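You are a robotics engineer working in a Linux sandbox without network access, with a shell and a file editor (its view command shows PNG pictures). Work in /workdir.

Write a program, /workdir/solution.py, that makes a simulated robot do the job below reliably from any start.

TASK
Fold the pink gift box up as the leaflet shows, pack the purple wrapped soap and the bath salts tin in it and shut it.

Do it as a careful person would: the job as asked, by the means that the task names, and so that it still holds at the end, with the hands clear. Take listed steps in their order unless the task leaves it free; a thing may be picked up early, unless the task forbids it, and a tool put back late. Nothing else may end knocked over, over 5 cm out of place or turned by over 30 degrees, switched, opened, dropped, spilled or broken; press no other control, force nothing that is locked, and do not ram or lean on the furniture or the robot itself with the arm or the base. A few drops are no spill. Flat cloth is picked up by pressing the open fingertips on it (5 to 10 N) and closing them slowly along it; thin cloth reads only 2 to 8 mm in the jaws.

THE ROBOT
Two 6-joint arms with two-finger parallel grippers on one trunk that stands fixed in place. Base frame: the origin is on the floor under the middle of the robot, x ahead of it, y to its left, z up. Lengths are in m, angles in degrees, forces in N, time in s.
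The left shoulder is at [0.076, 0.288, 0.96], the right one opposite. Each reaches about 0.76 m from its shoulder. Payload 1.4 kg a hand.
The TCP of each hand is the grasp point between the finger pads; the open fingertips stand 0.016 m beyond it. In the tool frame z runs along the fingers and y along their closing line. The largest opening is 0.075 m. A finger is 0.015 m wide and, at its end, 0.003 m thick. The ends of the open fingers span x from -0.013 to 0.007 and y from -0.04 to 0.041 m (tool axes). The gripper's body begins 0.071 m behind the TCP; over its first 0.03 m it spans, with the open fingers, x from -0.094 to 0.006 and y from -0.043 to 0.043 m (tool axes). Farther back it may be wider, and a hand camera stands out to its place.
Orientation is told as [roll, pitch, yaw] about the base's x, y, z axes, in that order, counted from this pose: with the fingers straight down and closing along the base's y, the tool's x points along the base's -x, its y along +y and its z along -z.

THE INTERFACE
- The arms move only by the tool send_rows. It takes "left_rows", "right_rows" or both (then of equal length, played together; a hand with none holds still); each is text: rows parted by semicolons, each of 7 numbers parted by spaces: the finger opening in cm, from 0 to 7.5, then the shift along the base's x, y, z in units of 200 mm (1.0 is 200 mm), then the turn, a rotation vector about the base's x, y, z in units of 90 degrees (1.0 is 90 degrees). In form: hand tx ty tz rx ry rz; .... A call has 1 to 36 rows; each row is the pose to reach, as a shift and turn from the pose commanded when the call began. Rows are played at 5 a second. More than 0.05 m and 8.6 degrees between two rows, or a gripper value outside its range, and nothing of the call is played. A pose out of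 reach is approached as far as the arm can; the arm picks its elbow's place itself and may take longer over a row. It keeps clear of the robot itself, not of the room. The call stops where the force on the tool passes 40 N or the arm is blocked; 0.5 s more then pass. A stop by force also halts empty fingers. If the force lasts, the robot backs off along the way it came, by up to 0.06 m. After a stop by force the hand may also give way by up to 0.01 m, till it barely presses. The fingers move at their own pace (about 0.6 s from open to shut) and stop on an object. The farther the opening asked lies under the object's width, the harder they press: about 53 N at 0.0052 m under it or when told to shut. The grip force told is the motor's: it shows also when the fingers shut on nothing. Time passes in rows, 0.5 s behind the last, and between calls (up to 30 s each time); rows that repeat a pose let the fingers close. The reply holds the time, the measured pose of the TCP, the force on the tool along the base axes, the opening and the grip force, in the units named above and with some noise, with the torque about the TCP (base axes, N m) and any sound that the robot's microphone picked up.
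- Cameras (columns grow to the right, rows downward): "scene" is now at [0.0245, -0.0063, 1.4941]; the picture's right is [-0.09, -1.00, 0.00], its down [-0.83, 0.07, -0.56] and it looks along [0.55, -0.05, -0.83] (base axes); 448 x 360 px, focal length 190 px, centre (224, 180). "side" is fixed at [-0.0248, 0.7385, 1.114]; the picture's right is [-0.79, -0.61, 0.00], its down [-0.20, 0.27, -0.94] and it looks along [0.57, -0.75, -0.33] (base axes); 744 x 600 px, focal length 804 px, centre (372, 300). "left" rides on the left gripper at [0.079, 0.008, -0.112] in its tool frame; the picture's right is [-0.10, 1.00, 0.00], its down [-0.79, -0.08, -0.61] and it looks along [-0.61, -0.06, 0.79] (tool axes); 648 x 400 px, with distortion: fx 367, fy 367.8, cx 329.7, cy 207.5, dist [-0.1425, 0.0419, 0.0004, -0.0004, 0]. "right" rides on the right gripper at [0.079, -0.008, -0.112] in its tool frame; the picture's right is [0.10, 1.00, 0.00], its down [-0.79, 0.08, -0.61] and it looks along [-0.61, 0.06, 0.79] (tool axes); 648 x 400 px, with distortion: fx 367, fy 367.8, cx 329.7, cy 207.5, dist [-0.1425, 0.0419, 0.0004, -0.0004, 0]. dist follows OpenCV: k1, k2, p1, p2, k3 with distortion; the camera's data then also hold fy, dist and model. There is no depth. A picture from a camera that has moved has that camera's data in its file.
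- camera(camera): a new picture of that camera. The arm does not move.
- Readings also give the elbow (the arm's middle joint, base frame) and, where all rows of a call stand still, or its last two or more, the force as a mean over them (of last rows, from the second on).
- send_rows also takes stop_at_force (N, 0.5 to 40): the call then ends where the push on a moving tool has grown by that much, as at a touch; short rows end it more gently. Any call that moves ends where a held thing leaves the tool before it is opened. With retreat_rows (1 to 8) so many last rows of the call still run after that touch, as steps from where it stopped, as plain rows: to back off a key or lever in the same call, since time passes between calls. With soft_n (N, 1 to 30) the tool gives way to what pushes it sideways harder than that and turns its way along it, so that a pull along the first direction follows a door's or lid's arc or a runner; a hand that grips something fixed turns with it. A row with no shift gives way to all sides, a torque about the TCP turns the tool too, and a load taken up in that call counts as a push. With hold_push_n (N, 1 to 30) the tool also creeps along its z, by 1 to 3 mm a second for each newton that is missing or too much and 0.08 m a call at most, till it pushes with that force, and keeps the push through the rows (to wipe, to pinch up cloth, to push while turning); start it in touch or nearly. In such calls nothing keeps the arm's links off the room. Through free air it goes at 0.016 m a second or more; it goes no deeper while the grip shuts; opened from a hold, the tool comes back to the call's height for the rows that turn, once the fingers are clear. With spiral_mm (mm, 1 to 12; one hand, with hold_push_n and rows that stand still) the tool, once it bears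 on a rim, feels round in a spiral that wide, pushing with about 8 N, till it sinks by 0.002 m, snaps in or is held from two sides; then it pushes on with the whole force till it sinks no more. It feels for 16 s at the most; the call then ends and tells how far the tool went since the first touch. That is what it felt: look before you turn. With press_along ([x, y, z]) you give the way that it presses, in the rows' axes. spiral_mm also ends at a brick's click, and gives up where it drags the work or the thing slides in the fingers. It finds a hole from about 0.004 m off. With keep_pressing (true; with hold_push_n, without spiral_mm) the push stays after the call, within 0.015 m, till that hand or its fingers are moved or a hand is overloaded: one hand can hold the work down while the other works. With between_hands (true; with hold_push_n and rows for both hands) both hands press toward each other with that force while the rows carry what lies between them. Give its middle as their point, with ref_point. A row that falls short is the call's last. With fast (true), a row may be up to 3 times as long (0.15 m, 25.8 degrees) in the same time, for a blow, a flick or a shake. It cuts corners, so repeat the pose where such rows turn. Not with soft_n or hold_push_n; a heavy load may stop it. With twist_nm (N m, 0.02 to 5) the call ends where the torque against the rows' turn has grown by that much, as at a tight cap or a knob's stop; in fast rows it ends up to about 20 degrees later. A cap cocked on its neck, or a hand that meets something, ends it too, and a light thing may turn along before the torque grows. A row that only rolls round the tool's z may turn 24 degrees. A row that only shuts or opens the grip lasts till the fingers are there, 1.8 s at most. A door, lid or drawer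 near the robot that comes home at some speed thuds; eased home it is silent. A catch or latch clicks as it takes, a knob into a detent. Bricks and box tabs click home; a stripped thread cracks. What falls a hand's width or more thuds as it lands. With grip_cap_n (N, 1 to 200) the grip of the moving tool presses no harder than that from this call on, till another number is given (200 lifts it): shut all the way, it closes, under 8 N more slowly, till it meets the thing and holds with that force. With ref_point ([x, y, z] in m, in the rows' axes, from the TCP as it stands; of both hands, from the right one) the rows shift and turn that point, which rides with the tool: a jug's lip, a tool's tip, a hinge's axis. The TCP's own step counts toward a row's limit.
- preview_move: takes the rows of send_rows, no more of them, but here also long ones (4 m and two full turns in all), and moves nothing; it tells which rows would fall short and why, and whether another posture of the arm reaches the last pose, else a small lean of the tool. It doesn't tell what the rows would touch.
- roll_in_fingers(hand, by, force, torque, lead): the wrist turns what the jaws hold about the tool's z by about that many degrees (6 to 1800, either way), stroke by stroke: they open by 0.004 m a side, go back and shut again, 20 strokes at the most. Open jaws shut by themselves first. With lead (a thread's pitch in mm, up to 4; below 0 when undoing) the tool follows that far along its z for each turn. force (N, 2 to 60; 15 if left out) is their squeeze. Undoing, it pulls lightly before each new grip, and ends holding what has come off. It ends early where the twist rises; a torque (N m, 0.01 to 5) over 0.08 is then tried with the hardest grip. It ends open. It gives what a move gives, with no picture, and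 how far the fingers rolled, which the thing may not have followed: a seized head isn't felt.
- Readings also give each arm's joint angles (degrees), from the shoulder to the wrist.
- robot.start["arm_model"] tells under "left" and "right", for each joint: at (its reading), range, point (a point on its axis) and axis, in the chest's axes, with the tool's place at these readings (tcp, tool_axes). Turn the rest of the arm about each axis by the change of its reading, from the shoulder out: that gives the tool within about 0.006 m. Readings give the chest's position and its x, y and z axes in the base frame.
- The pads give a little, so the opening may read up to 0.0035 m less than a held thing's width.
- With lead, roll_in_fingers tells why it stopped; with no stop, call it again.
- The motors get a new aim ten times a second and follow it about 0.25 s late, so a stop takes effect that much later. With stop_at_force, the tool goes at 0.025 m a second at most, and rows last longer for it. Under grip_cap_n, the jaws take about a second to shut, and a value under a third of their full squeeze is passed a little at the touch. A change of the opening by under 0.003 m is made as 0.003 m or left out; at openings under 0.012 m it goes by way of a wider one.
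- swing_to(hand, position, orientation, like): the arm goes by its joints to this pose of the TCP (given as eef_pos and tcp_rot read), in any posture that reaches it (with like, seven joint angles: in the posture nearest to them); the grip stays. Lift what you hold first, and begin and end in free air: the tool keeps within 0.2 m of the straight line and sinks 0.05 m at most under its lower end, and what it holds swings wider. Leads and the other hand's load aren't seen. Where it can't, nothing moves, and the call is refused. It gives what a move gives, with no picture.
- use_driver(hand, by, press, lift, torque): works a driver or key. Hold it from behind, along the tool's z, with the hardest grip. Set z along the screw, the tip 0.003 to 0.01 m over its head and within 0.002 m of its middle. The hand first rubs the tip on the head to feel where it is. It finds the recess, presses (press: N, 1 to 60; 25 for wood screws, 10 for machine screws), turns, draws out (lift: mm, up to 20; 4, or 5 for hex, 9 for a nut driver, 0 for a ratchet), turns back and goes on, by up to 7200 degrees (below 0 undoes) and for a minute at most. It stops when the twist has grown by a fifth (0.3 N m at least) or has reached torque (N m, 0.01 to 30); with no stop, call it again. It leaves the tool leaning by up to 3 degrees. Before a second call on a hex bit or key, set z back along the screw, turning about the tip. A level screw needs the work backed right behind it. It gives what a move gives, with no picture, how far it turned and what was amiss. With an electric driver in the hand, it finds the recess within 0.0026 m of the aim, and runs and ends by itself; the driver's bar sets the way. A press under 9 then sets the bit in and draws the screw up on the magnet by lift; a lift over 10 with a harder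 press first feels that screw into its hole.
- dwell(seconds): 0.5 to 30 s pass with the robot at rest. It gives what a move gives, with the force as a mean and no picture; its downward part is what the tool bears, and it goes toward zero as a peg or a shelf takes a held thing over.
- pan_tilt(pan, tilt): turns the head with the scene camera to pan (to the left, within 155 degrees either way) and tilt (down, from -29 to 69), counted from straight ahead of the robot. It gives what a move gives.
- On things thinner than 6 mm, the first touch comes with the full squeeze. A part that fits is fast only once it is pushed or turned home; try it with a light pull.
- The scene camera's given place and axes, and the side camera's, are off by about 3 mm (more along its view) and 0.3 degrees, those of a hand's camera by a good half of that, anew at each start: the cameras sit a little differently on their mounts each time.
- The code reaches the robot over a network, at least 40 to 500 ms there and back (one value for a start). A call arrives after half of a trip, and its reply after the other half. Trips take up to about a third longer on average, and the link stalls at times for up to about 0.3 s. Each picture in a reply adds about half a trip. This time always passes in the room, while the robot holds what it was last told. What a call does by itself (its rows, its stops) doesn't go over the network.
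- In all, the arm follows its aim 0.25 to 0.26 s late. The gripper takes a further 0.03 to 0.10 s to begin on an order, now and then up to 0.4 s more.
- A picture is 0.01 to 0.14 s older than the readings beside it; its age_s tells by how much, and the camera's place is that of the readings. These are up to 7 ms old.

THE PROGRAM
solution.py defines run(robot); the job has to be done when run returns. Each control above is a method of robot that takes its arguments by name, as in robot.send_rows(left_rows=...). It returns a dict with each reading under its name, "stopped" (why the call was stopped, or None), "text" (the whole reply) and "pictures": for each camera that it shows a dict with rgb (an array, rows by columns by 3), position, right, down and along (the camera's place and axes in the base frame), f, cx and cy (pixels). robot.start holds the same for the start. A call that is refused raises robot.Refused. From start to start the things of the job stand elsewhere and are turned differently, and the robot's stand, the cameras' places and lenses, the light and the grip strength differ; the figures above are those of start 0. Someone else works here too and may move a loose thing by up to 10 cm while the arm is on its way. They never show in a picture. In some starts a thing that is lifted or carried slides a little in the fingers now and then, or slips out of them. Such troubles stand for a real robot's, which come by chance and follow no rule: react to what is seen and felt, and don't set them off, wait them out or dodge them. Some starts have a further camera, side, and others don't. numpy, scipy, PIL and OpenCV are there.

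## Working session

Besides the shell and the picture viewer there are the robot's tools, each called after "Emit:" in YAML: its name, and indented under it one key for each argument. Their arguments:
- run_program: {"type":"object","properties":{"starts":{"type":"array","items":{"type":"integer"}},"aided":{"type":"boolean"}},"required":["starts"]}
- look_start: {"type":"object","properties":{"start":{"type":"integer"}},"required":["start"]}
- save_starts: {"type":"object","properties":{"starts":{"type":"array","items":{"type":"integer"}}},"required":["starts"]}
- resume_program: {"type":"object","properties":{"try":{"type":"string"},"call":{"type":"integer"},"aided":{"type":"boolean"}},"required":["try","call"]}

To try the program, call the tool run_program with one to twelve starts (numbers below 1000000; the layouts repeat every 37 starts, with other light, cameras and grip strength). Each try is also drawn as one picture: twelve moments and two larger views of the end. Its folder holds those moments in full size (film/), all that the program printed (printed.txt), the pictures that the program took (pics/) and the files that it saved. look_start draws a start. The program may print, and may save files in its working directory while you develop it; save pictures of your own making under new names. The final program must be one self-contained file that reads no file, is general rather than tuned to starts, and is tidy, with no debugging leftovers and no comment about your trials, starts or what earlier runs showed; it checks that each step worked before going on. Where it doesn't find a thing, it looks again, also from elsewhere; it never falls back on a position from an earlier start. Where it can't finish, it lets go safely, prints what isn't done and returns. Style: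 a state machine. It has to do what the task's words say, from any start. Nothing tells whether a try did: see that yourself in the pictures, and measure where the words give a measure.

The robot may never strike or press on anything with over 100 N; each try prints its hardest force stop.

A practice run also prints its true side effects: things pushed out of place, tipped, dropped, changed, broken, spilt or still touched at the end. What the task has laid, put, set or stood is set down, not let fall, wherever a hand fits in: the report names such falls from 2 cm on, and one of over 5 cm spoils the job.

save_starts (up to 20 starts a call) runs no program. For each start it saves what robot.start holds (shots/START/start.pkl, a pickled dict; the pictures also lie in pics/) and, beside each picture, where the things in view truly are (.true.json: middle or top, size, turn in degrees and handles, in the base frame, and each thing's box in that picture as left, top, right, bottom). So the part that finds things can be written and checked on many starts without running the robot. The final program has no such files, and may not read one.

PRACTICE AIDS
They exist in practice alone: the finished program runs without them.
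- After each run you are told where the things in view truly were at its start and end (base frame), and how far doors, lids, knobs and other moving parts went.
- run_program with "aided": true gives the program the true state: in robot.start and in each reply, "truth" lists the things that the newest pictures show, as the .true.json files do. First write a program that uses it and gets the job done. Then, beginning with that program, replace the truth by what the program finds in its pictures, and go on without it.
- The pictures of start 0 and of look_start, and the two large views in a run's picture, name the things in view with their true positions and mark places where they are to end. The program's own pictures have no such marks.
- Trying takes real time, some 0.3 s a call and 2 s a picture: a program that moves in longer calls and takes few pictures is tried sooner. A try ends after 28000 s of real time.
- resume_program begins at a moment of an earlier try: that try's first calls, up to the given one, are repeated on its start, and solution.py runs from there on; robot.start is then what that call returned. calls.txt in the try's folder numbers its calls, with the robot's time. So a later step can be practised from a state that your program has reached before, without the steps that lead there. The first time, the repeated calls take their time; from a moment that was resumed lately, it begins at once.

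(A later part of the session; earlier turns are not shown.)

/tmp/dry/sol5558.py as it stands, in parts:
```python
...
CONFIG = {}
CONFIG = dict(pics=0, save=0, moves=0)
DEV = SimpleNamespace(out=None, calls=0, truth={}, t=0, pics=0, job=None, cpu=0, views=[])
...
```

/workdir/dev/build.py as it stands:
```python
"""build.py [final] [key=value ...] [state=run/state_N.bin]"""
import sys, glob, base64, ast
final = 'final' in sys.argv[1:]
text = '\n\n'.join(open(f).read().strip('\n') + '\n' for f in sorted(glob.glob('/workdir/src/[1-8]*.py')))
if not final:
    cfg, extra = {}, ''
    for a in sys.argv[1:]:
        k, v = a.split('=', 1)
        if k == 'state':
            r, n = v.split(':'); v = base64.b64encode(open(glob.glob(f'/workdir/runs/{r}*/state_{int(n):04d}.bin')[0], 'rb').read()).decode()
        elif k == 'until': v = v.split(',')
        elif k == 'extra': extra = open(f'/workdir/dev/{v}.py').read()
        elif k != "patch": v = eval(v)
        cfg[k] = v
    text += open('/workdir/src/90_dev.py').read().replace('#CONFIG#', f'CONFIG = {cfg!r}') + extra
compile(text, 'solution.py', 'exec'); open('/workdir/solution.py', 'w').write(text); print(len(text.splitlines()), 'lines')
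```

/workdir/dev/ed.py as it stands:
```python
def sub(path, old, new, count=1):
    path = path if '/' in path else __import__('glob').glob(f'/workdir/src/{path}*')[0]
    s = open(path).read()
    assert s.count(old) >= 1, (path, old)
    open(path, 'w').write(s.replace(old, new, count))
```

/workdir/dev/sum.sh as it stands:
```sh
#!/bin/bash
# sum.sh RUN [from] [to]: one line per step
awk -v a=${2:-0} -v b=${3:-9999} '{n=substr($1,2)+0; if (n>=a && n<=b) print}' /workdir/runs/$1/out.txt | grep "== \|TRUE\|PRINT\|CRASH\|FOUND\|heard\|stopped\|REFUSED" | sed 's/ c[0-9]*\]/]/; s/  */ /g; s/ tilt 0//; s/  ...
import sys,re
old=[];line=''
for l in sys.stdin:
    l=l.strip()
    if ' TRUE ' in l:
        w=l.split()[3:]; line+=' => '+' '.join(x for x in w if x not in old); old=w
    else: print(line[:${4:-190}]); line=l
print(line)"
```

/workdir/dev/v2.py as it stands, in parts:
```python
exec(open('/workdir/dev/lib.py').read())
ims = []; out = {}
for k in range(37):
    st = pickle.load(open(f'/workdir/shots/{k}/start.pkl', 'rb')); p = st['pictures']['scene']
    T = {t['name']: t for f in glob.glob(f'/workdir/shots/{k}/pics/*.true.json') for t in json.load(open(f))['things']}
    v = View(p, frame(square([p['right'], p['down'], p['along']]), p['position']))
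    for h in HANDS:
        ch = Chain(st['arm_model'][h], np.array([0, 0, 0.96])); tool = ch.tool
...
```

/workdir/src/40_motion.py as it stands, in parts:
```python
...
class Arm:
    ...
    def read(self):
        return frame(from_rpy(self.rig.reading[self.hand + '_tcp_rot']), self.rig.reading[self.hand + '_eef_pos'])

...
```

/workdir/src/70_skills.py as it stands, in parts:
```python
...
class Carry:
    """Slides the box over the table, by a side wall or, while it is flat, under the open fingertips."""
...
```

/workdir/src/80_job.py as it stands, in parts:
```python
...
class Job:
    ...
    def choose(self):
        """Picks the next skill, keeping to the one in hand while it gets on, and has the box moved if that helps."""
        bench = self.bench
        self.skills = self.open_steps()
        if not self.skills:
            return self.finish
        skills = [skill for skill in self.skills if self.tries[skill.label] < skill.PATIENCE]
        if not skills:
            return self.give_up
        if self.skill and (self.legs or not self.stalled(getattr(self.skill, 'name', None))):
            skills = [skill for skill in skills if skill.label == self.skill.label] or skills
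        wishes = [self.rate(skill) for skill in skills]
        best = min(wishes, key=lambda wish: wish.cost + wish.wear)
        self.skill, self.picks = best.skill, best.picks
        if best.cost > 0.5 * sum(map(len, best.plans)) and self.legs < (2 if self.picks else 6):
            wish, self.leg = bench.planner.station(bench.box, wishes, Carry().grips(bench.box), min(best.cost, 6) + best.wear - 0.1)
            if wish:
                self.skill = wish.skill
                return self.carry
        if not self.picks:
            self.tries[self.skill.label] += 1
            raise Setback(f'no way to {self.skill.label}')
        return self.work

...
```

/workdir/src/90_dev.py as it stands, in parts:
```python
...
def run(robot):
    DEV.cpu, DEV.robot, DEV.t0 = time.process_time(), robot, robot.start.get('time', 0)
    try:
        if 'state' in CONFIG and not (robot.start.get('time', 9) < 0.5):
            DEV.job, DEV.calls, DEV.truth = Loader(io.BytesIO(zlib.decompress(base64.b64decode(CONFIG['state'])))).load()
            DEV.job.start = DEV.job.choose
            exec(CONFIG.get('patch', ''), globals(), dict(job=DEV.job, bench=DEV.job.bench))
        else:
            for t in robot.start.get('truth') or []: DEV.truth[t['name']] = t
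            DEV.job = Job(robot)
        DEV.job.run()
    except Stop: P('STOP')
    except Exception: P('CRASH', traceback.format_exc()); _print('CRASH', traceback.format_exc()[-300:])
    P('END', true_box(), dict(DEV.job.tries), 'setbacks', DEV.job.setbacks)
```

```bash
cd /workdir; python3 - <<'E'
exec(open('/workdir/dev/ed.py').read())
sub('/workdir/dev/build.py','''            r, n = v.split(':'); v = base64.b64encode(open(glob.glob(f'/workdir/runs/{r}*/state_{int(n):04d}.bin')[0], 'rb').read()).decode()
''','''            out = {}
            for spec in v.split(','):
                r, n = spec.split(':'); t = float([l for l in open(f'/workdir/runs/{r}/out.txt') if l.startswith(f'[{n} t')][0].split()[1][1:])
                out[t] = base64.b64encode(open(f'/workdir/runs/{r}/state_{int(n):04d}.bin', 'rb').read()).decode()
            v = out
''')
sub('90',"base64.b64decode(CONFIG['state'])","base64.b64decode(CONFIG['state'][min(CONFIG['state'], key=lambda t: abs(t - DEV.t0))])")
sub('80','Carry().grips','Carry.grips')
E
export OMP_NUM_THREADS=1 OPENBLAS_NUM_THREADS=1; (timeout 550 python3 dev/dry2.py noisy 18 20 > /tmp/d1.txt 2>&1 &) ; timeout 550 python3 dev/dry2.py noisy 2 6; sleep 20; cat /tmp/d1.txt; grep -h "WORK.*ear" /tmp/dry/{18,2,6,20}/out.txt | cut -c1-170
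```

```text
2 edge 0.26 yaw -176 [382 t1409 c129 carries 10 works 26 ['The box is folded, packed and shut.'] 
6 edge 0.21 yaw -150 [396 t1437 c227 carries 10 works 27 ['The box is folded, packed and shut.'] 
18 edge 0.21 yaw -160 [401 t1462 c252 carries 9 works 28 ['The box is folded, packed and shut.'] 
[50 t191 c20] == WORK fold the left front ear left flip=-1 tilt=-85.00 y=-3.00 cost=0.00 | right roll=150 lean=0 y=200 cost=0.49
[51 t195 c20] == WORK fold the left front ear left flip=-1 tilt=-85.00 y=-3.00 cost=0.00 | right roll=150 lean=0 y=200 cost=0.49
[73 t277 c31] == WORK fold the right front ear left flip=-1 tilt=105.00 y=3.00 cost=0.20 | right side=left side flip=1 tilt=-20.00 y=-20.00 cost=0.11
[96 t363 c45] == WORK fold the right back ear left flip=1 tilt=-105.00 y=-3.00 cost=0.27 | right side=left side flip=1 tilt=-40.00 y=-20.00 cost=0.24
[120 t459 c70] == WORK fold the left back ear left flip=1 tilt=95.00 y=3.00 cost=0.33 | right roll=240 lean=-40 y=200 cost=0.76
[136 t524 c70] == WORK fold the left back ear left flip=1 tilt=85.00 y=3.00 cost=0.05 | right roll=270 lean=-40 y=200 cost=0.76
[66 t249 c19] == WORK fold the right back ear left flip=-1 tilt=-85.00 y=-3.00 cost=0.04 | right side=left side flip=-1 tilt=40.00 y=25.00 cost=0.27
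[67 t253 c19] == WORK fold the right back ear left flip=-1 tilt=-85.00 y=-3.00 cost=0.04 | right side=left side flip=-1 tilt=40.00 y=25.00 cost=0.27
[91 t342 c27] == WORK fold the right front ear right flip=1 tilt=85.00 y=3.00 cost=0.04 | left side=left side flip=-1 tilt=-0.00 y=-20.00 cost=0.03
[105 t400 c27] == WORK fold the left back ear left flip=-1 tilt=95.00 y=3.00 cost=0.15 | right side=right side flip=1 tilt=-20.00 y=-25.00 cost=0.13
[129 t494 c34] == WORK fold the left front ear right flip=1 tilt=-105.00 y=-3.00 cost=0.21 | left side=right side flip=-1 tilt=0.00 y=20.00 cost=0.00
[51 t190 c25] == WORK fold the left front ear left flip=-1 tilt=-85.00 y=-3.00 cost=0.00 | right side=right side flip=1 tilt=20.00 y=20.00 cost=0.33
[52 t194 c25] == WORK fold the left front ear left flip=-1 tilt=-85.00 y=-3.00 cost=0.00 | right side=right side flip=1 tilt=20.00 y=20.00 cost=0.33
[76 t279 c39] == WORK fold the right front ear left flip=-1 tilt=95.00 y=3.00 cost=0.10 | right side=left side flip=1 tilt=-20.00 y=-20.00 cost=0.10
[100 t371 c51] == WORK fold the right back ear left flip=-1 tilt=-95.00 y=-3.00 cost=0.43 | right side=left side flip=1 tilt=-0.00 y=25.00 cost=0.01
[125 t465 c60] == WORK fold the left back ear left flip=-1 tilt=95.00 y=3.00 cost=0.16 | right side=right side flip=1 tilt=-20.00 y=-25.00 cost=0.10
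[95 t339 c43] == WORK fold the right back ear left flip=-1 tilt=-85.00 y=-3.00 cost=0.15 | right side=left side flip=1 tilt=-0.00 y=25.00 cost=0.00
[96 t344 c43] == WORK fold the right back ear left flip=-1 tilt=-85.00 y=-3.00 cost=0.15 | right side=left side flip=1 tilt=-0.00 y=25.00 cost=0.00
[111 t407 c44] == WORK fold the left front ear right flip=1 tilt=-115.00 y=-3.00 cost=0.30 | left side=right side flip=-1 tilt=20.00 y=20.00 cost=0.10
[128 t473 c45] == WORK fold the left back ear right flip=-1 tilt=105.00 y=3.00 cost=0.47 | left side=right side flip=-1 tilt=40.00 y=20.00 cost=0.22
[153 t569 c51] == WORK fold the right front ear left flip=-1 tilt=105.00 y=3.00 cost=0.22 | right side=left side flip=1 tilt=-20.00 y=-20.00 cost=0.10
```

```bash
cd /workdir; python3 dev/build.py moves=2 time=260 state=101_start16:329,101_start16:545,101_start18:221,101_start6:604,101_start6:653
```

```text
2596 lines
```

Emit:
resume_program:
  try: "101_start18"
  call: 221
  aided: true

```text
start 18: the program ran to its end; ended at 1026 s after 119 calls; force stops 0; side effects: none; picture: runs/102_start18/film.png
truly, at the start (base frame, m): pink gift box middle [0.357, 0.158, 0.721], turned -160.0 degrees; purple wrapped soap middle [0.452, -0.259, 0.734], turned -82.0 degrees; pink gift box inside top [0.358, 0.156, 0.723], turned -160.0 degrees; bath salts tin middle [0.367, -0.265, 0.734], turned -86.0 degrees; black soap tray middle [0.409, -0.262, 0.724], turned -86.0 degrees; pink gift box right lid wing middle [0.334, -0.056, 0.721], turned to 0.0 degrees (shut 90.0, open 0.0); pink gift box lid flap middle [0.453, -0.102, 0.721], turned to 0.0 degrees (shut 90.0, open 0.0); pink gift box right side middle [0.257, 0.121, 0.721], turned to 0.0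 degrees (shut 90.0, open 0.0); pink gift box right front ear middle [0.223, 0.212, 0.721], turned to -0.0 degrees (shut 90.0, open 0.0); pink gift box front wall middle [0.324, 0.249, 0.721], turned to -0.0 degrees (shut 90.0, open 0.0); pink gift box lid middle [0.423, -0.02, 0.721], turned to 0.0 degrees (shut 90.0, open 0.0); pink gift box right back ear middle [0.291, 0.03, 0.721], turned to 0.0 degrees (shut 90.0, open 0.0); pink gift box back wall middle [0.391, 0.067, 0.721], turned to -0.0 degrees (shut 90.0, open 0.0); pink gift box wall top middle [0.314, 0.276, 0.721], turned to -0.0 degrees (shut 90.0, open 0.0); pink gift box inner wall middle [0.304, 0.303, 0.721], turned to -0.0 degrees (shut 90.0, open 0.0); pink gift box left side middle [0.458, 0.195, 0.721], turned to -0.0 degrees (shut 90.0, open 0.0)
truly, at the end (base frame, m): pink gift box middle [0.339, 0.19, 0.722], turned 171.0 degrees; purple wrapped soap middle [0.452, -0.259, 0.734], turned -82.0 degrees; pink gift box inside top [0.339, 0.188, 0.723], turned 171.0 degrees; bath salts tin middle [0.367, -0.265, 0.734], turned -86.0 degrees; pink gift box wall top middle [0.35, 0.258, 0.773], turned to 80.3 degrees (shut 90.0, open 0.0); pink gift box front wall middle [0.351, 0.261, 0.747], turned to 89.5 degrees (shut 90.0, open 0.0); pink gift box inner wall middle [0.349, 0.254, 0.748], turned to 98.8 degrees (shut 90.0, open 0.0); pink gift box right front ear middle [0.298, 0.266, 0.748], turned to 89.6 degrees (shut 90.0, open 0.0); pink gift box left front ear middle [0.402, 0.249, 0.747], turned to 89.6 degrees (shut 90.0, open 0.0); pink gift box right side middle [0.258, 0.203, 0.747], turned to 88.7 degrees (shut 90.0, open 0.0); pink gift box left side middle [0.42, 0.177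, 0.747], turned to 89.2 degrees (shut 90.0, open 0.0); pink gift box right back ear middle [0.275, 0.13, 0.748], turned to 87.5 degrees (shut 90.0, open 0.0); pink gift box left back ear middle [0.38, 0.109, 0.747], turned to 80.4 degrees (shut 90.0, open 0.0); pink gift box back wall middle [0.323, 0.094, 0.722], turned to -0.0 degrees (shut 90.0, open 0.0); black soap tray middle [0.409, -0.262, 0.724], turned -86.0 degrees; pink gift box lid middle [0.308, 0.003, 0.721], turned to 0.0 degrees (shut 90.0, open 0.0)
truly, parts that move: pink gift box right lid wing turns from 90 (shut) to 0 (open) degrees: 0 at the start, 0 to 0.1 on the way, 0.1 at the end; pink gift box lid flap turns from 90 (shut) to 0 (open) degrees: 0 at the start, 0 to 0.1 on the way, 0.1 at the end; pink gift box right side turns from 90 (shut) to 0 (open) degrees: 0 at the start, 0 to 131.3 on the way, 88.7 at the end; pink gift box right front ear turns from 90 (shut) to 0 (open) degrees: -0 at the start, -0.6 to 111.3 on the way, 89.6 at the end; pink gift box front wall turns from 90 (shut) to 0 (open) degrees: -0 at the start, -0 to 90.5 on the way, 89.5 at the end; pink gift box lid turns from 90 (shut) to 0 (open) degrees: 0 at the start, -0.2 to 2.8 on the way, 0 at the end; pink gift box right back ear turns from 90 (shut) to 0 (open) degrees: 0 at the start, 0 to 155.8 on the way, 87.5 at the end; pink gift box back wall turns from 90 (shut) to 0 (open) degrees: -0 at the start, -3.8 to 9.8 on the way, -0 at the end
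```

Emit:
resume_program:
  try: "101_start16"
  call: 329
  aided: true

```text
start 16: the program ran to its end; ended at 1318 s after 142 calls; force stops 0; side effects: none; picture: runs/103_start16/film.png
truly, at the start (base frame, m): pink gift box middle [0.48, 0.195, 0.721], turned 162.0 degrees; purple wrapped soap middle [0.598, -0.204, 0.734], turned -91.0 degrees; pink gift box inside top [0.479, 0.194, 0.723], turned 162.0 degrees; bath salts tin middle [0.513, -0.197, 0.734], turned -95.0 degrees; pink gift box right side middle [0.378, 0.228, 0.721], turned to -0.0 degrees (shut 90.0, open 0.0); pink gift box right back ear middle [0.348, 0.136, 0.721], turned to 0.0 degrees (shut 90.0, open 0.0); pink gift box back wall middle [0.45, 0.103, 0.721], turned to -0.0 degrees (shut 90.0, open 0.0); pink gift box right front ear middle [0.408, 0.321, 0.721], turned to -0.0 degrees (shut 90.0, open 0.0); pink gift box lid flap middle [0.394, -0.068, 0.721], turned to 0.0 degrees (shut 90.0, open 0.0); pink gift box right lid wing middle [0.329, 0.042, 0.721], turned to 0.0 degrees (shut 90.0, open 0.0); black soap tray middle [0.555, -0.201, 0.724], turned -95.0 degrees; pink gift box front wall middle [0.51, 0.288, 0.721], turned to -0.0 degrees (shut 90.0, open 0.0); pink gift box lid middle [0.421, 0.015, 0.721], turned to -0.0 degrees (shut 90.0, open 0.0); pink gift box wall top middle [0.519, 0.315, 0.721], turned to -0.0 degrees (shut 90.0, open 0.0); pink gift box left side middle [0.582, 0.162, 0.721], turned to -0.0 degrees (shut 90.0, open 0.0); pink gift box inner wall middle [0.528, 0.342, 0.721], turned to 0.0 degrees (shut 90.0, open 0.0)
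truly, at the end (base frame, m): pink gift box middle [0.462, 0.05, 0.722], turned -15.0 degrees; purple wrapped soap middle [0.598, -0.204, 0.734], turned -91.0 degrees; pink gift box inside top [0.462, 0.052, 0.723], turned -15.0 degrees; bath salts tin middle [0.513, -0.197, 0.734], turned -95.0 degrees; pink gift box left back ear middle [0.422, 0.132, 0.753], turned to 88.2 degrees (shut 90.0, open 0.0); pink gift box left side middle [0.377, 0.073, 0.746], turned to 76.6 degrees (shut 90.0, open 0.0); pink gift box back wall middle [0.487, 0.144, 0.722], turned to 0.0 degrees (shut 90.0, open 0.0); pink gift box inner wall middle [0.432, -0.059, 0.791], turned to 1.0 degrees (shut 90.0, open 0.0); pink gift box right back ear middle [0.541, 0.101, 0.755], turned to 87.2 degrees (shut 90.0, open 0.0); pink gift box left front ear middle [0.384, -0.007, 0.753], turned to 76.4 degrees (shut 90.0, open 0.0); pink gift box wall top middle [0.434, -0.052, 0.764], turned to 23.9 degrees (shut 90.0, open 0.0); pink gift box lid middle [0.512, 0.233, 0.722], turned to -0.0 degrees (shut 90.0, open 0.0); pink gift box right side middle [0.548, 0.026, 0.746], turned to 70.8 degrees (shut 90.0, open 0.0); pink gift box front wall middle [0.438, -0.035, 0.741], turned to 50.0 degrees (shut 90.0, open 0.0); pink gift box left lid wing middle [0.42, 0.261, 0.722], turned to 0.2 degrees (shut 90.0, open 0.0); pink gift box right front ear middle [0.503, -0.041, 0.755], turned to 72.1 degrees (shut 90.0, open 0.0)
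truly, parts that move: pink gift box right side turns from 90 (shut) to 0 (open) degrees: -0 at the start, -0 to 138.7 on the way, 70.8 at the end; pink gift box right back ear turns from 90 (shut) to 0 (open) degrees: 0 at the start, -8.5 to 156.2 on the way, 87.2 at the end; pink gift box back wall turns from 90 (shut) to 0 (open) degrees: -0 at the start, -0.9 to 9.2 on the way, 0 at the end; pink gift box right front ear turns from 90 (shut) to 0 (open) degrees: -0 at the start, -8.6 to 110.9 on the way, 72.1 at the end; pink gift box lid flap turns from 90 (shut) to 0 (open) degrees: 0 at the start, 0 to 0 on the way, 0 at the end; pink gift box right lid wing turns from 90 (shut) to 0 (open) degrees: 0 at the start, 0 to 0.5 on the way, 0.5 at the end; pink gift box front wall turns from 90 (shut) to 0 (open) degrees: -0 at the start, -0.8 to 90.5 on the way, 50 at the end; pink gift box lid turns from 90 (shut) to 0 (open) degrees: -0 at the start, -0.1 to 0.1 on the way, -0 at the end
```

```bash
cd /workdir; ls runs | tail -3
```

```text
101_start9
102_start18
103_start16
```

```bash
cd /workdir; dev/sum.sh 103_start16 329 500 200 | head -80
```

```text
[329 t0] == CARRY for roll the front wall in left left side f-1 t-0 y=-0 c0 -> 453,51,721 y-16.8 fw= => 455,48,722 y-16.0 fw=47 wt=24 rs=74 rfe=72 rbe=87 ls=76 lfe=74 lbe=88
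[342 t1011]  roll the front wall in right f1 t0 y=0 c0.10 | left left side f1 t-40 y=-20 c0.26 => 459,49,722 fw=50 rs=71 lfe=76
[406 t1154]  roll the front wall in right f1 t0 y=0 c0.10 | left left side f1 t-40 y=-20 c0.47 => 462,50,722 y-15.0 ls=77
```

```bash
cd /workdir; cat src/70_skills.py
```

```text
# ---------------------------------------------------------------- holding and moving the box
# A skill gives plans: the ways of its worker and its holder, then those of later steps that should suit the same place.
# An option o has a flip (which finger is the inner one), a tilt along its crease and a place y (mm) on it.

FLIPS = (1, -1)
TILTS = (-30, -15, 0, 15, 30)


def astride(H, o, plane, point, at=TIP):
    """The tool in a plane that stands on the crease H, with its point at on point (mm outward + 1j mm upward)."""
    F, tilt = bend(plane)[:3, :3], way(o.tilt)
    z, y = -(tilt.real * F[:, 0] + tilt.imag * F[:, 1]), o.flip * F[:, 2]
    R = H[:3, :3] @ np.array([np.cross(y, z), y, z]).T
    return frame(R, apply(H, np.array([point.real, o.y, point.imag]) * MM) - R @ at)


def inner_tip(o, opening):
    return TIP + EY * o.flip * opening / 2


def tip_at(R, point):
    return frame(R, point - R @ TIP)


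@functools.cache
def postures():
    return [(lean, turn(np.radians(lean) * np.array([d.real, d.imag, 0])) @ turn(EZ * roll) @ DOWN)
            for lean in (0, 14, 28, 40, 52) for d in way(np.arange(16 if lean else 1) * 22.5) for roll in np.arange(12) * np.pi / 6]


def fingertip_options():
    """Orientations, in the box's frame, for pushing with the shut fingertips."""
    return [SimpleNamespace(R=R, cost=lean / 300) for lean, R in postures()]


def side_options(sides, places, tilts=(-40, -20, 0, 20, 40)):
    """Grips on side walls. Places and tilts count toward the lid."""
    options = choices(side=sides, flip=FLIPS, tilt=tilts, y=places)
    for o in options:
        o.cost, rearward = abs(o.tilt) / 200, CREASES[o.side][1, 1]
        o.tilt, o.y = o.tilt * rearward, o.y * rearward
    return options


def flat_options(places, cost=0.0):
    """Holds with both fingertips on card that lies on the table, at these places along the box."""
    options = choices(side=[None], roll=range(0, 360, 30), lean=(-40, -20, 0, 20, 40), y=places)
    for o in options:
        o.cost = cost + abs(o.lean) / 150
    return options


def on_side(box, o):
    return astride(box.hinge(o.side), o, box.angle[o.side], 30 * way(box.angle[o.side]))


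def on_flat(box, o):
    R = box.place[:3, :3] @ turn(EZ * np.radians(o.roll)) @ turn(EY * np.radians(o.lean)) @ DOWN
    return tip_at(R, box.point(0, o.y, 1.5))


def hold_ways(options, boxes, opening=0.026):
    """Ways to take hold of the box, to keep it while it passes through these states, and to let go."""
    def trace(o):
        poses = [(on_side if o.side else on_flat)(box, o) for box in boxes]
        o.support = apply(poses[0], TIP)
        return [backed(pose, 0.045) if o.side else raised(pose, 0.06) for pose in (poses[0], poses[-1])] + poses

    return Ways(options, trace, [boxes[0], boxes[-1], *boxes], opening, touch=(*SIDES, 'base', 'lid'))


def press_on(bench, o, opening, force):
    bench.approach(o.arm, raised(on_flat(bench.box, o), 0.06), opening)
    o.arm.go(raised(on_flat(bench.box, o), 0.01), step=0.015)
    o.arm.go(on_flat(bench.box, o), Key(push=-force * EZ), step=0.004)


def take_hold(bench, o, pose_on, opening=0.028):
    bench.approach(o.arm, backed(pose_on(bench.box, o), 0.045), opening)
    o.arm.go(pose_on(bench.box, o), step=0.012, hold=1)
    o.arm.settle(1, 0.0015)
    o.arm.go(Key(opening=0.0), hold=3)


def let_go(arm, opening=0.022, distance=0.05):
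    arm.go(Key(opening=opening, push=NONE), hold=2, grip_cap_n=200)
    arm.go(arm.chain.way_out(arm.aim(), distance), step=0.015)


def servo(rig, goals, trims, rounds=3, within=0.003):
    """Moves arms to their keys, and trims their pushes till their fingertips are there."""
    for _ in range(rounds):
        rig.move({arm: [key._replace(push=key.push + trims[arm])] for arm, key in goals.items()}, step=0.004)
        if max(np.linalg.norm(arm.miss()) for arm in goals) < within:
            break
        for arm in goals:
            trims[arm] = np.clip(trims[arm] + arm.miss() * [120, 120, 300], -4, 4)


class Carry:
    """Slides the box over the table, by a side wall or, while it is flat, under the open fingertips."""

    @staticmethod
    def grips(box):
        sides = [name for name in SIDES if box.angle[name] > 60]
        if sides:
            return hold_ways(side_options(sides, (0,), np.arange(-40, 41, 20) - box.angle['base'] / 2), [box])
        return hold_ways(flat_options((0,)), [box], 0.075)

    @staticmethod
    @contextlib.contextmanager
    def following(bench, arm):
        """Takes it that the box goes with the hand, however far that gets."""
        held = inv(arm.pose()) @ bench.box.place
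        try:
            yield arm.aim()
        finally:
            bench.box = bench.box.at(levelled(arm.pose() @ held))

    def do(self, bench, o):
        arm = o.arm
        if o.side:
            take_hold(bench, o, on_side)
            with self.following(bench, arm) as pose:
                arm.go(*(raised(move @ pose, 0.003) for move in o.moves), o.moves[-1] @ pose, step=0.015, turn_step=3.5, carrying=True)
            let_go(arm)
        else:
            press_on(bench, o, 0.075, 9)
            with self.following(bench, arm) as pose:
                drags = np.diff([apply(move @ pose, TIP) for move in o.moves], axis=0)
                arm.go(*(Key(move @ pose, push=-9 * EZ + 3 * drag / (np.linalg.norm(drag) + 0.003))
                         for move, drag in zip(o.moves[1:], drags)), step=0.012, turn_step=2.5, hold=1)
            arm.go(Key(arm.pose(), push=-4 * EZ), Key(push=NONE), raised(arm.pose(), 0.07), step=0.015)


# ---------------------------------------------------------------- folding

class Stroke:
    """Pins the card with one fingertip and folds a flap with the other.

    A low flap is pinched by its edge, and rises as the hand leans. It springs back by more than half, but after a stroke
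    or two it is steep enough to slide on the pad, and the closing finger sweeps it over.
    """
    # Length of the flap, places along it, and how far it must go over in order to rest where it should.
    FLAPS = {'side': (51.2, (-36, -12, 12, 36), 145), 'wing': (43.4, (-12, 0, 12), 166), 'flap': (42.4, (-24, 0, 24), 108)}
    # The hand's outward lean (its dip) when the outer fingertip grazes the table, and when it is beyond the table's edge.
    GRAZE, BEYOND = 2.8, 8
    PATIENCE = 14

    def __init__(self, name):
        self.name, self.label = name, f'fold the {name}'
        self.length, self.places, self.top = self.FLAPS[name.split()[-1]]

    def edge(self, angle, behind):
        """The flap's edge as seen from a pin that is so far behind the crease (mm outward + 1j mm upward)."""
        return (self.length - 1.5j) * way(angle) + behind - 1.5j

    def behind(self, angle, opening):
        return opening - self.edge(angle, 0).real

    @staticmethod
    def rest(angle):
        """Where a flap comes to rest that was folded so far."""
        return 0.62 * (angle - 10)

    def lift(self, start, dip, most, behind):
        """Steps of the flap's angle, the hand's lean and its opening (mm), while the edge sticks to the pad."""
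        angles = np.linspace(start, start + 75, 151)
        edges = self.edge(angles, behind)
        leans = np.degrees(np.angle(edges) - np.arcsin(np.clip((edges[0] * way(dip)).imag / np.abs(edges), -1, 1)))
        return np.c_[angles, leans, (edges * way(-leans)).real][leans <= most][::-10][::-1]

    def sweep(self, start, most, behind):
        """The same while the edge slides up the pad, till at last the fingertip bears on the flap's back."""
        steps = []
        for angle in np.linspace(start, self.top, int(max(self.top - start, 0) / 5) + 2):
            lean = np.clip(angle - 80, 0, most)
            opening = (self.edge(angle, behind) * way(-lean)).real
            if angle > 90 + lean:
                opening = (behind * way(angle).imag + 1.5 + 1.5 * way(angle).real) / way(angle - lean).imag
            if steps and (opening < 7 or angle > 90 + lean and abs(opening * way(lean) - behind) < 13):
                break
            steps.append((angle, lean, opening))
        return np.array(steps)

    def pin(self, box):
        return -23 * EZ - 4 * box.hinge(self.name)[:3, 0]

    def key(self, box, o, lean, opening, height=0, wider=0):
        pose = astride(box.hinge(self.name), o, 90 + lean, -o.behind - 0.3 * wider + 1.5j, inner_tip(o, (opening + wider) * MM))
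        return Key(backed(pose, height * MM), (opening + wider) * MM)

    def opened(self, box, o, height=0):
        """The open hand astride the flap."""
        opening = self.edge(box.angle[self.name], o.behind).real
        return self.key(box, o, -o.dip, opening, height, min(74.5 - opening, 18))

    def hovering(self, box, o):
        return self.opened(box, o, 32 + self.edge(box.angle[self.name], 0).imag)

    def plans(self, bench):
        box, mosts = bench.box, (20, 28, 36, 44)
        start, H = box.angle[self.name], box.hinge(self.name)
        behind, dips = min(52, self.behind(start, 64)), (0,) if start > 20 else (self.GRAZE, self.BEYOND)
        paths = {(dip, most): self.sweep(start, most, behind) if start > 25 else self.lift(start, dip, most, behind)
                 for dip in dips for most in mosts}

        def trace(o):
            o.behind, path = behind, paths[o.dip, o.most]
            gain = self.rest(path[-1, 0]) - start
            o.cost = abs(o.tilt) / 150 + abs(o.y) / 500 + o.most / 1000 + 0.5 * (o.dip == self.GRAZE and start < 12)
            o.cost += (self.top - path[-1, 0]) / 60 if start > 25 else np.interp(gain, (2, 5, 9, 17), (3, 0.6, 0.3, 0))
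            pin, near, far = (apply(H, np.array([(x - behind, o.y + y, 0) for y in (-7, 7)]) * MM) for x in (0, 60, 76))
            o.support = [pin.mean(0), far.mean(0)] if o.dip == self.GRAZE else pin
            if o.dip == self.BEYOND:
                o.void = near
            return [self.hovering(box, o).pose, *(self.key(box, o, *path[i, 1:]).pose for i in (0, len(path) // 2, -1))]

        return [[Ways(choices(flip=FLIPS, tilt=TILTS, y=self.places, dip=dips, most=mosts), trace, [box] * 4, 0.065,
                      skip=family(self.name) | {parent(self.name)}, press=self.pin(box))]]

    def felt(self, box, o):
        """The hand's lean, and how far its pin is behind the crease (mm), as the arm's readings have them."""
        pose = inv(box.hinge(self.name)) @ o.arm.pose()
        return np.degrees(np.arctan2(pose[0, 2], -pose[2, 2])), -apply(pose, inner_tip(o, o.arm.width()))[0] / MM

    def pin_down(self, box, o, aim):
        """Sets the pin on the card. A grazing fingertip is trimmed till it is on the table, yet light enough to slide."""
        arm, lean = o.arm, -o.dip
        arm.go(self.opened(box, o, 8)._replace(push=NONE), step=0.015, hold=1)
        arm.settle(1, 0.002)
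        arm.contact = inner_tip(o, arm.opening)
        arm.go(self.opened(box, o), Key(push=self.pin(box)), step=0.004)
        o.behind += np.clip(self.felt(box, o)[1] - o.behind, -6, 7)
        NOTE('down', self, o, box)
        for _ in range(4 if o.dip == self.GRAZE else 0):
            error = aim - self.felt(box, o)[0]
            if abs(error) > 0.6:
                lean += np.clip(error, -0.9, 0.9)
                arm.go(self.key(box, o, lean, arm.opening / MM))
        return lean

    def squeeze(self, box, o, steps, **options):
        """Moves through steps of lean and opening while the pad bears on the edge with a force that the pin can hold."""
        o.arm.contact = inner_tip(o, steps[0][1] * MM)
        keys = [self.key(box, o, lean, opening)._replace(opening=(opening - 7) * MM) for lean, opening in steps]
        o.arm.go(*keys, step=0.02, turn_step=8, grip_cap_n=10, **options)

    def do(self, bench, o):
        arm = o.arm
        bench.approach(arm, *self.hovering(bench.box, o)[:2])
        box, start = bench.box, bench.box.angle[self.name]
        lean = self.pin_down(box, o, bench.random.uniform(-1.9, -1.3))
        bench.expect({self.name: start}, high=50)
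        if start < 42:
            self.squeeze(box, o, [(lean, self.edge(start if o.dip else 52, o.behind).real)], hold=4 if o.dip else 7)
            NOTE('seize', self, o, box)
        if start >= 42 or not o.dip and arm.width() / MM < self.edge(48, o.behind).real:
            path = self.sweep(max(start, 65), o.most, o.behind)
            arm.contact = inner_tip(o, path[:, 2].mean() * MM)
            arm.go(*(self.key(box, o, *step) for step in path[:, 1:]), step=0.02, turn_step=8, hold=2, grip_cap_n=200)
        else:
            o.behind = np.clip(self.behind(start, arm.width() / MM), o.behind - 5, o.behind + 5)
            path = self.lift(start, o.dip, o.most, o.behind)
            self.squeeze(box, o, path[1:, 1:], hold=1)
        top, lean, opening = path[-1]
        NOTE(f'top {top:.0f}', self, o, box)
        bench.expect({self.name: max(start, self.rest(top))}, high=20)
        bench.rig.wait(15 if top > self.top - 15 else 4)
        back = np.linspace((lean, opening), (min(lean, 12), min(self.edge(start, o.behind).real + 15, 74)), 7)[1:]
        arm.go(*(self.key(box, o, *step) for step in back), Key(push=NONE), self.key(box, o, *back[-1], 70))


class Ear:
    """One hand holds the opposite side, or else pins the card, while the other turns an ear in."""
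    PATIENCE = 6

    def __init__(self, name, top):
        self.name, self.top, self.label = name, top, f'fold the {name}'

    def on_ear(self, box, o, angle=None):
        angle = box.angle[self.name] if angle is None else angle
        return astride(box.hinge(self.name), o, angle, 44 * way(angle))

    def plans(self, bench):
        box, up = bench.box, np.sign(bench.box.hinge(self.name)[2, 1])
        angles = np.linspace(box.angle[self.name], self.top, 6)

        def trace(o):
            poses = [self.on_ear(box, o, angle) for angle in angles]
            # The finger that ends between the ear and the side needs room there, and more if its broad half is toward the crease.
            broad = poses[0][:3, 0] @ (box.hinge(self.name) @ bend(angles[0]))[:3, 0] > 0
            from_crease = 44 + 26 / np.tan(np.radians(o.tilt * up)) - (15 if broad else 6.5)
            o.cost = abs(o.tilt * up - 85) / 100 + float(shortfall((from_crease * way(self.top).imag - 9) / 3))
            return [backed(poses[0], 0.045), *poses]

        worker = Ways(choices(flip=FLIPS, tilt=up * np.array([55, 65, 75, 85, 95, 105, 115]), y=[3 * up]), trace, [box] * 7, 0.02,
                      skip=(self.name, parent(self.name)))
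        holds = side_options([opposite(parent(self.name))], (-25, 0, 20)) + flat_options((0, 200), 0.45)
        return [[worker, hold_ways(holds, [box])]]

    def do(self, bench, o, holder):
        if holder.side:
            take_hold(bench, holder, on_side)
        else:
            press_on(bench, holder, 0.028, 12)
        take_hold(bench, o, self.on_ear, 0.024)
        box, rest = bench.box, 0.56 * self.top
        bench.expect({self.name: rest}, high=20)
        o.arm.go(*(self.on_ear(box, o, angle) for angle in np.linspace(box.angle[self.name], self.top, 30)[1:]), hold=1)
        bench.rig.wait(15)
        o.arm.go(*(self.on_ear(box, o, angle) for angle in np.linspace(self.top, rest, 12)[1:]))
        let_go(o.arm, 0.02)
        let_go(holder.arm)


def tuck_in(arm, pose_at):
    """Squeezes the rolled front wall, which brings its tabs over their slots, and drags them in with the sliding pads."""
    for height in (24, 12, 24, 8, 22):
        arm.go(Key(pose_at(height), 0.018, NONE), step=0.004, hold=1, grip_cap_n=200)
        arm.go(Key(opening=0.0), hold=5)
        if arm.width() < 0.012:
            before = arm.pose()[2, 3]
            arm.go(Key(push=-20 * EZ), hold=1)
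            for force in (16, 10, 6):
                arm.go(Key(), hold=3, grip_cap_n=force)
            arm.go(Key(arm.pose(), push=NONE))
            if arm.pose()[2, 3] < before - 0.006:
                return


class RollFront:
    """Raises the front wall and rolls it over the ears, in one sweep of a fingertip.

    A step is the inner fingertip's place (mm), the hand's plane, its opening (mm) and its push, all round the front crease.
    """
    label, PATIENCE = 'roll the front wall in', 7
    ROLLED = dict(zip(FRONT, (90, 76, 103)))
    SPRUNG = [dict(zip(FRONT, (wall, curl, curl))) for wall in (25, 47, 68) for curl in (5, 28, 52, 85)]
    NARROWING = (-25 + 24j, 90, 25, 0), (-19 + 24j, 90, 18, 0)

    @staticmethod
    def curled(box):
        return box.angle['wall top'] + box.angle['inner wall'] > 70

    @staticmethod
    def over(curl):
        reach, opening = (np.interp(curl, (0, 45, 105, 120, 150), values) for values in ((36, 36, 36, 37, 44), (0, 55, 55, 52, 37)))
        return 51.1j + 6.7 * way(90 + curl / 2) + (reach - 3j) * way(90 + curl), 90, opening, 5j * way(90 + curl)

    @staticmethod
    def cupping(wall, off=0, back=0):
        """The outer fingertip is behind a curled wall, and the inner one on the curl."""
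        plane = max(45, wall - 12)
        outer = (np.interp(wall - plane, (3, 12), (44, 37)) - (3 + off) * 1j) * way(wall) + back * way(plane)
        return outer + (48 + off) * way(plane + 90), plane, 45 + off, 2.5j * way(wall) * (not off)

    def steps(self, box):
        """The steps that get behind the wall, those that raise it most of the way, and those that bring its top over."""
        wall = box.angle['front wall']
        if self.curled(box):
            return ([self.cupping(wall, 6, back) for back in (50, 20, 0)], [self.cupping(a) for a in np.linspace(wall, 78, 5)],
                    [self.cupping(a) for a in (84, 91)])
        curl = max(box.angle['wall top'] + box.angle['inner wall'], 0)
        spot = 51.1 + 6.7 * way(curl / 2) + (32.2 - 3j) * way(curl)
        up = [(spot * way(a), 55 + 35 * max(0, a - 30) / 60, 0, 2.2j * way(a + curl)) for a in range(15, 91, 15)]
        return ([(point, 55, 0, 0) for point in (150 + 60j, 135 + 40j, 115 + 14j, 88 + 8j)], up[:5],
                up[5:] + [self.over(a) for a in np.linspace(curl + 15, 90, 6)])

    @staticmethod
    def key(H, o, point, plane, opening, push):
        pose = astride(H, o, plane, point, inner_tip(o, (opening + 3) * MM))
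        return Key(pose, opening * MM, H[:3, :3] @ [np.real(push), 0, np.imag(push)])

    def plans(self, bench):
        box, (under, up, over) = bench.box, self.steps(bench.box)
        sweep = [under[0], under[-1], up[2], over[0], self.over(60), self.over(105), (-10 + 10j, 90, 7, 0)]

        def trace(o):
            o.cost = abs(o.tilt) / 60 + abs(o.y) / 150
            return [self.key(box.hinge('front wall'), o, *step).pose for step in sweep]

        worker = Ways(choices(flip=FLIPS, tilt=TILTS, y=(-30, -15, 0, 15, 30)), trace, [box] * len(sweep), 0.045,
                      skip=(*FRONT, *FRONT_EARS, 'base'))
        holds = side_options(SIDES, (0, 10, 20))
        for o in holds:
            o.cost += max(72 - box.angle[opposite(o.side)], 0) / 8 * (box.angle[opposite(o.side)] < box.angle[o.side])
        rolling = [box.bent({**dict.fromkeys(SIDES + FRONT_EARS, 89), **dict(zip(FRONT, (90, curl, 8)))}) for curl in (0, 15, 30, 55, 90)]
        return [[worker, hold_ways(holds, [box, box.bent({'base': 10}), *rolling])]]

    def do(self, bench, o, holder):
        """The held side leans out, so that the rising wall gets under its ear, and is then stood up for the roll."""
        def place():
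            return levelled(other.pose() @ inv(other.aim()) @ offset @ box.place)

        def keys(*steps):
            return [self.key(box.at(place()).hinge('front wall'), o, *step) for step in steps]

        arm, other, curled = o.arm, holder.arm, self.curled(bench.box)
        take_hold(bench, holder, on_side)
        bench.box = bench.box.bent({holder.side: 85 if curled else 73})
        other.go(Key(on_side(bench.box, holder), push=-2 * EZ), step=0.005)
        bench.approach(arm, *self.key(bench.box.hinge('front wall'), o, *self.steps(bench.box)[0][0])[:2])
        box, level, offset = bench.box, other.aim(), other.aim() @ inv(other.pose())
        under, up, over = self.steps(box)
        bench.expect({**self.ROLLED, **dict.fromkeys(FRONT_EARS + SIDES, 88)},
                     *({**dict.fromkeys(FRONT_EARS + SIDES, 77), **front} for front in self.SPRUNG),
                     {name: box.angle[name] for name in FRONT + FRONT_EARS + SIDES}, low=-10, high=10)
        under = keys(*under[1:])
        if box.angle['front wall'] < 20:
            other.go(box.bent({'base': 10}).frames['base'] @ inv(box.frames['base']) @ level, turn_step=3, hold=1)
        arm.go(*under, step=0.012)
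        other.go(level, Key(push=-10 * EZ), turn_step=3)
        arm.go(*keys(*up), step=0.008)
        other.go(on_side(box.bent({holder.side: 89}), holder) @ inv(on_side(box, holder)) @ level, turn_step=3)
        arm.go(*keys(*over), step=0.008, hold=1)
        if arm.miss() @ box.place[:3, 1] > 0.012 + 0.013 * curled:
            raise Setback('the front wall is stuck')
        for curl in (105, 120, 135, 150):
            for push in (-5j, -1.5 - 5j, -2.5 - 8j, -2.5 - 8j, -3.5 - 11j, -3.5 - 11j, -4.5 - 14j, -5.5 - 17j):
                arm.go(*keys((*self.over(curl)[:3], push if curl < 130 else 1j * push.imag)), step=0.008, hold=1)
                short = -arm.miss()[2]
                if short < 0.005:
                    break
                arm.go(*keys((*self.over(curl - 25)[:3], -1.5 - 2j)), step=0.008)
            if short > 0.009:
                raise Setback('the front wall does not get over the ears')
        arm.go(*keys(*self.NARROWING), step=0.004, hold=1)
        bench.box = bench.box.at(place())
        tuck_in(arm, lambda height: LockFront.pose(bench.box, o, -3.4 + height * 1j))
        let_go(arm, 0.03, 0.085)
        let_go(other)


class LockFront:
    """Presses on the rolled wall till its tabs are home. While they have not clicked, it is squeezed first."""
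    label, PATIENCE = 'click the front wall home', 7

    @staticmethod
    def pose(box, o, point):
        return astride(box.hinge('front wall'), o, 90, point)

    def plans(self, bench):
        def trace(o):
            o.cost, o.support = abs(o.tilt) / 50, bench.box.point(0, -67, 0)
            return [self.pose(bench.box, o, -4 + height * 1j) for height in (90, 55, 12)]

        return [[Ways(choices(flip=FLIPS, tilt=TILTS, y=[0]), trace, [bench.box] * 3, 0.03, skip=FRONT + FRONT_EARS)]]

    def do(self, bench, o):
        def pose(point):
            return self.pose(bench.box, o, point)

        arm, across = o.arm, bench.box.place[:3, 1]
        bench.approach(arm, pose(-4 + 90j), 0.036)
        bench.expect(dict.fromkeys(FRONT, 90), RollFront.ROLLED, *RollFront.SPRUNG, low=-20, high=20)
        if bench.rig.clicks < 2:
            arm.go(pose(-4 + 60j), pose(-3.4 + 24j), step=0.012, hold=1)
            arm.settle()
            tuck_in(arm, lambda height: pose(-3.4 + height * 1j))
            bench.box = bench.box.at(shift((apply(arm.pose(), TIP) - bench.box.point(0, -68.1, 0)) @ across * across) @ bench.box.place)
            arm.go(Key(opening=0.024), hold=2, grip_cap_n=200)
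        arm.go(pose(-4 + 74j), step=0.015, hold=1)
        arm.go(Key(opening=0.0), hold=3)
        arm.go(pose(-5 + 57j), step=0.005, hold=1)
        arm.settle()
        arm.go(pose(-5 + 53j), step=0.003)
        for force in (10, 20):
            arm.go(Key(push=-force * EZ), hold=2)
        arm.go(Key(push=NONE), pose(-5 + 100j))
        bench.pressed += 1


class RaiseBack:
    """Folds the back wall up by pinning the lid and tipping the rest over onto it. The lid stays flat for its own folds."""
    label, PATIENCE = 'fold the back wall up', 7

    @staticmethod
    def tipped(box, angle):
        return box.bent({'base': angle, 'back wall': 0, 'lid': 0})

    def pushing(self, box, o, angle, off=0):
        R = box.place[:3, :3] @ turn(-EX * np.radians(0.4 * angle)) @ o.R
        return tip_at(R, self.tipped(box, angle).behind('front wall', 0, -107.5, off))

    @staticmethod
    def pinning(box, o, height=0):
        return tip_at(box.place[:3, :3] @ o.R, box.point(0, 200, 1.5 + height, 'lid'))

    def plans(self, bench):
        box = bench.box
        angles = np.linspace(box.angle['base'] + box.angle['back wall'], 90, 5)

        def pin(o):
            o.support = box.point(0, 200, 0)
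            return [self.pinning(box, o, 60), self.pinning(self.tipped(box, 90), o)]

        worker = Ways(fingertip_options(), lambda o: [self.pushing(box, o, angles[0], 25), *(self.pushing(box, o, a) for a in angles)],
                      [self.tipped(box, a) for a in (angles[0], *angles)], 0.0, touch=FRONT)
        return [[worker, Ways(fingertip_options()[::2], pin, [box, self.tipped(box, 90)], 0.0, touch=('lid',))]]

    def do(self, bench, o, holder):
        arm, other = o.arm, holder.arm
        bench.approach(other, self.pinning(bench.box, holder, 60), 0.0)
        box = bench.box
        start = box.angle['base'] + box.angle['back wall']
        states = [box.bent({'back wall': box.angle['back wall'] * t, 'lid': box.angle['lid'] * t}) for t in (1, 0.7, 0.4, 0)]
        other.go(self.pinning(box, holder, 8), step=0.02)
        other.go(*(self.pinning(state, holder) for state in states), Key(push=-15 * EZ), step=0.005)
        bench.box = self.tipped(box, start)
        bench.approach(arm, self.pushing(box, o, start, 25), 0.0)
        box = bench.box
        bench.fixed['back wall'] = 0
        bench.expect({'base': 50, 'lid': 1}, {'base': 0, 'back wall': 40, 'lid': 3}, low=-20, high=20)

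        def key(angle):
            return Key(self.pushing(box, o, angle), push=self.tipped(box, angle).frames['base'][:3, 1] * (1 + 5 * angle / 90))

        arm.go(*(key(angle) for angle in np.linspace(start, 90, 10)), step=0.01)
        servo(bench.rig, {arm: key(91)}, {arm: NONE}, 5)
        bench.rig.wait(25)
        arm.go(*(Key(self.pushing(box, o, angle), push=NONE) for angle in (80, 65, 50, 40)), self.pushing(box, o, 40, 30), step=0.01)
        other.go(Key(push=NONE), self.pinning(box, holder, 60), step=0.02)


class SetDown:
    """Stands the tipped box on its base again."""
    label, PATIENCE = 'stand the box on its base', 5

    @staticmethod
    def states(box, count):
        return [box.bent({'base': box.angle['base'] * (1 - t), 'back wall': box.angle['base'] * t}) for t in np.linspace(0, 1, count)]

    def plans(self, bench):
        return [[hold_ways(side_options(SIDES, (-20, 0), (-45, -35, -25, -15)), self.states(bench.box, 3))]]

    def do(self, bench, o):
        take_hold(bench, o, on_side)
        states = self.states(bench.box, 8)
        bench.fixed['base'], bench.box = 0, states[-1]
        bench.expect({name: bench.box.angle[name] for name in ('back wall', 'lid')}, states[0].angle, low=-20, high=10)
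        o.arm.go(*(on_side(state, o) for state in states[1:]), turn_step=3, hold=1)
        let_go(o.arm)
```

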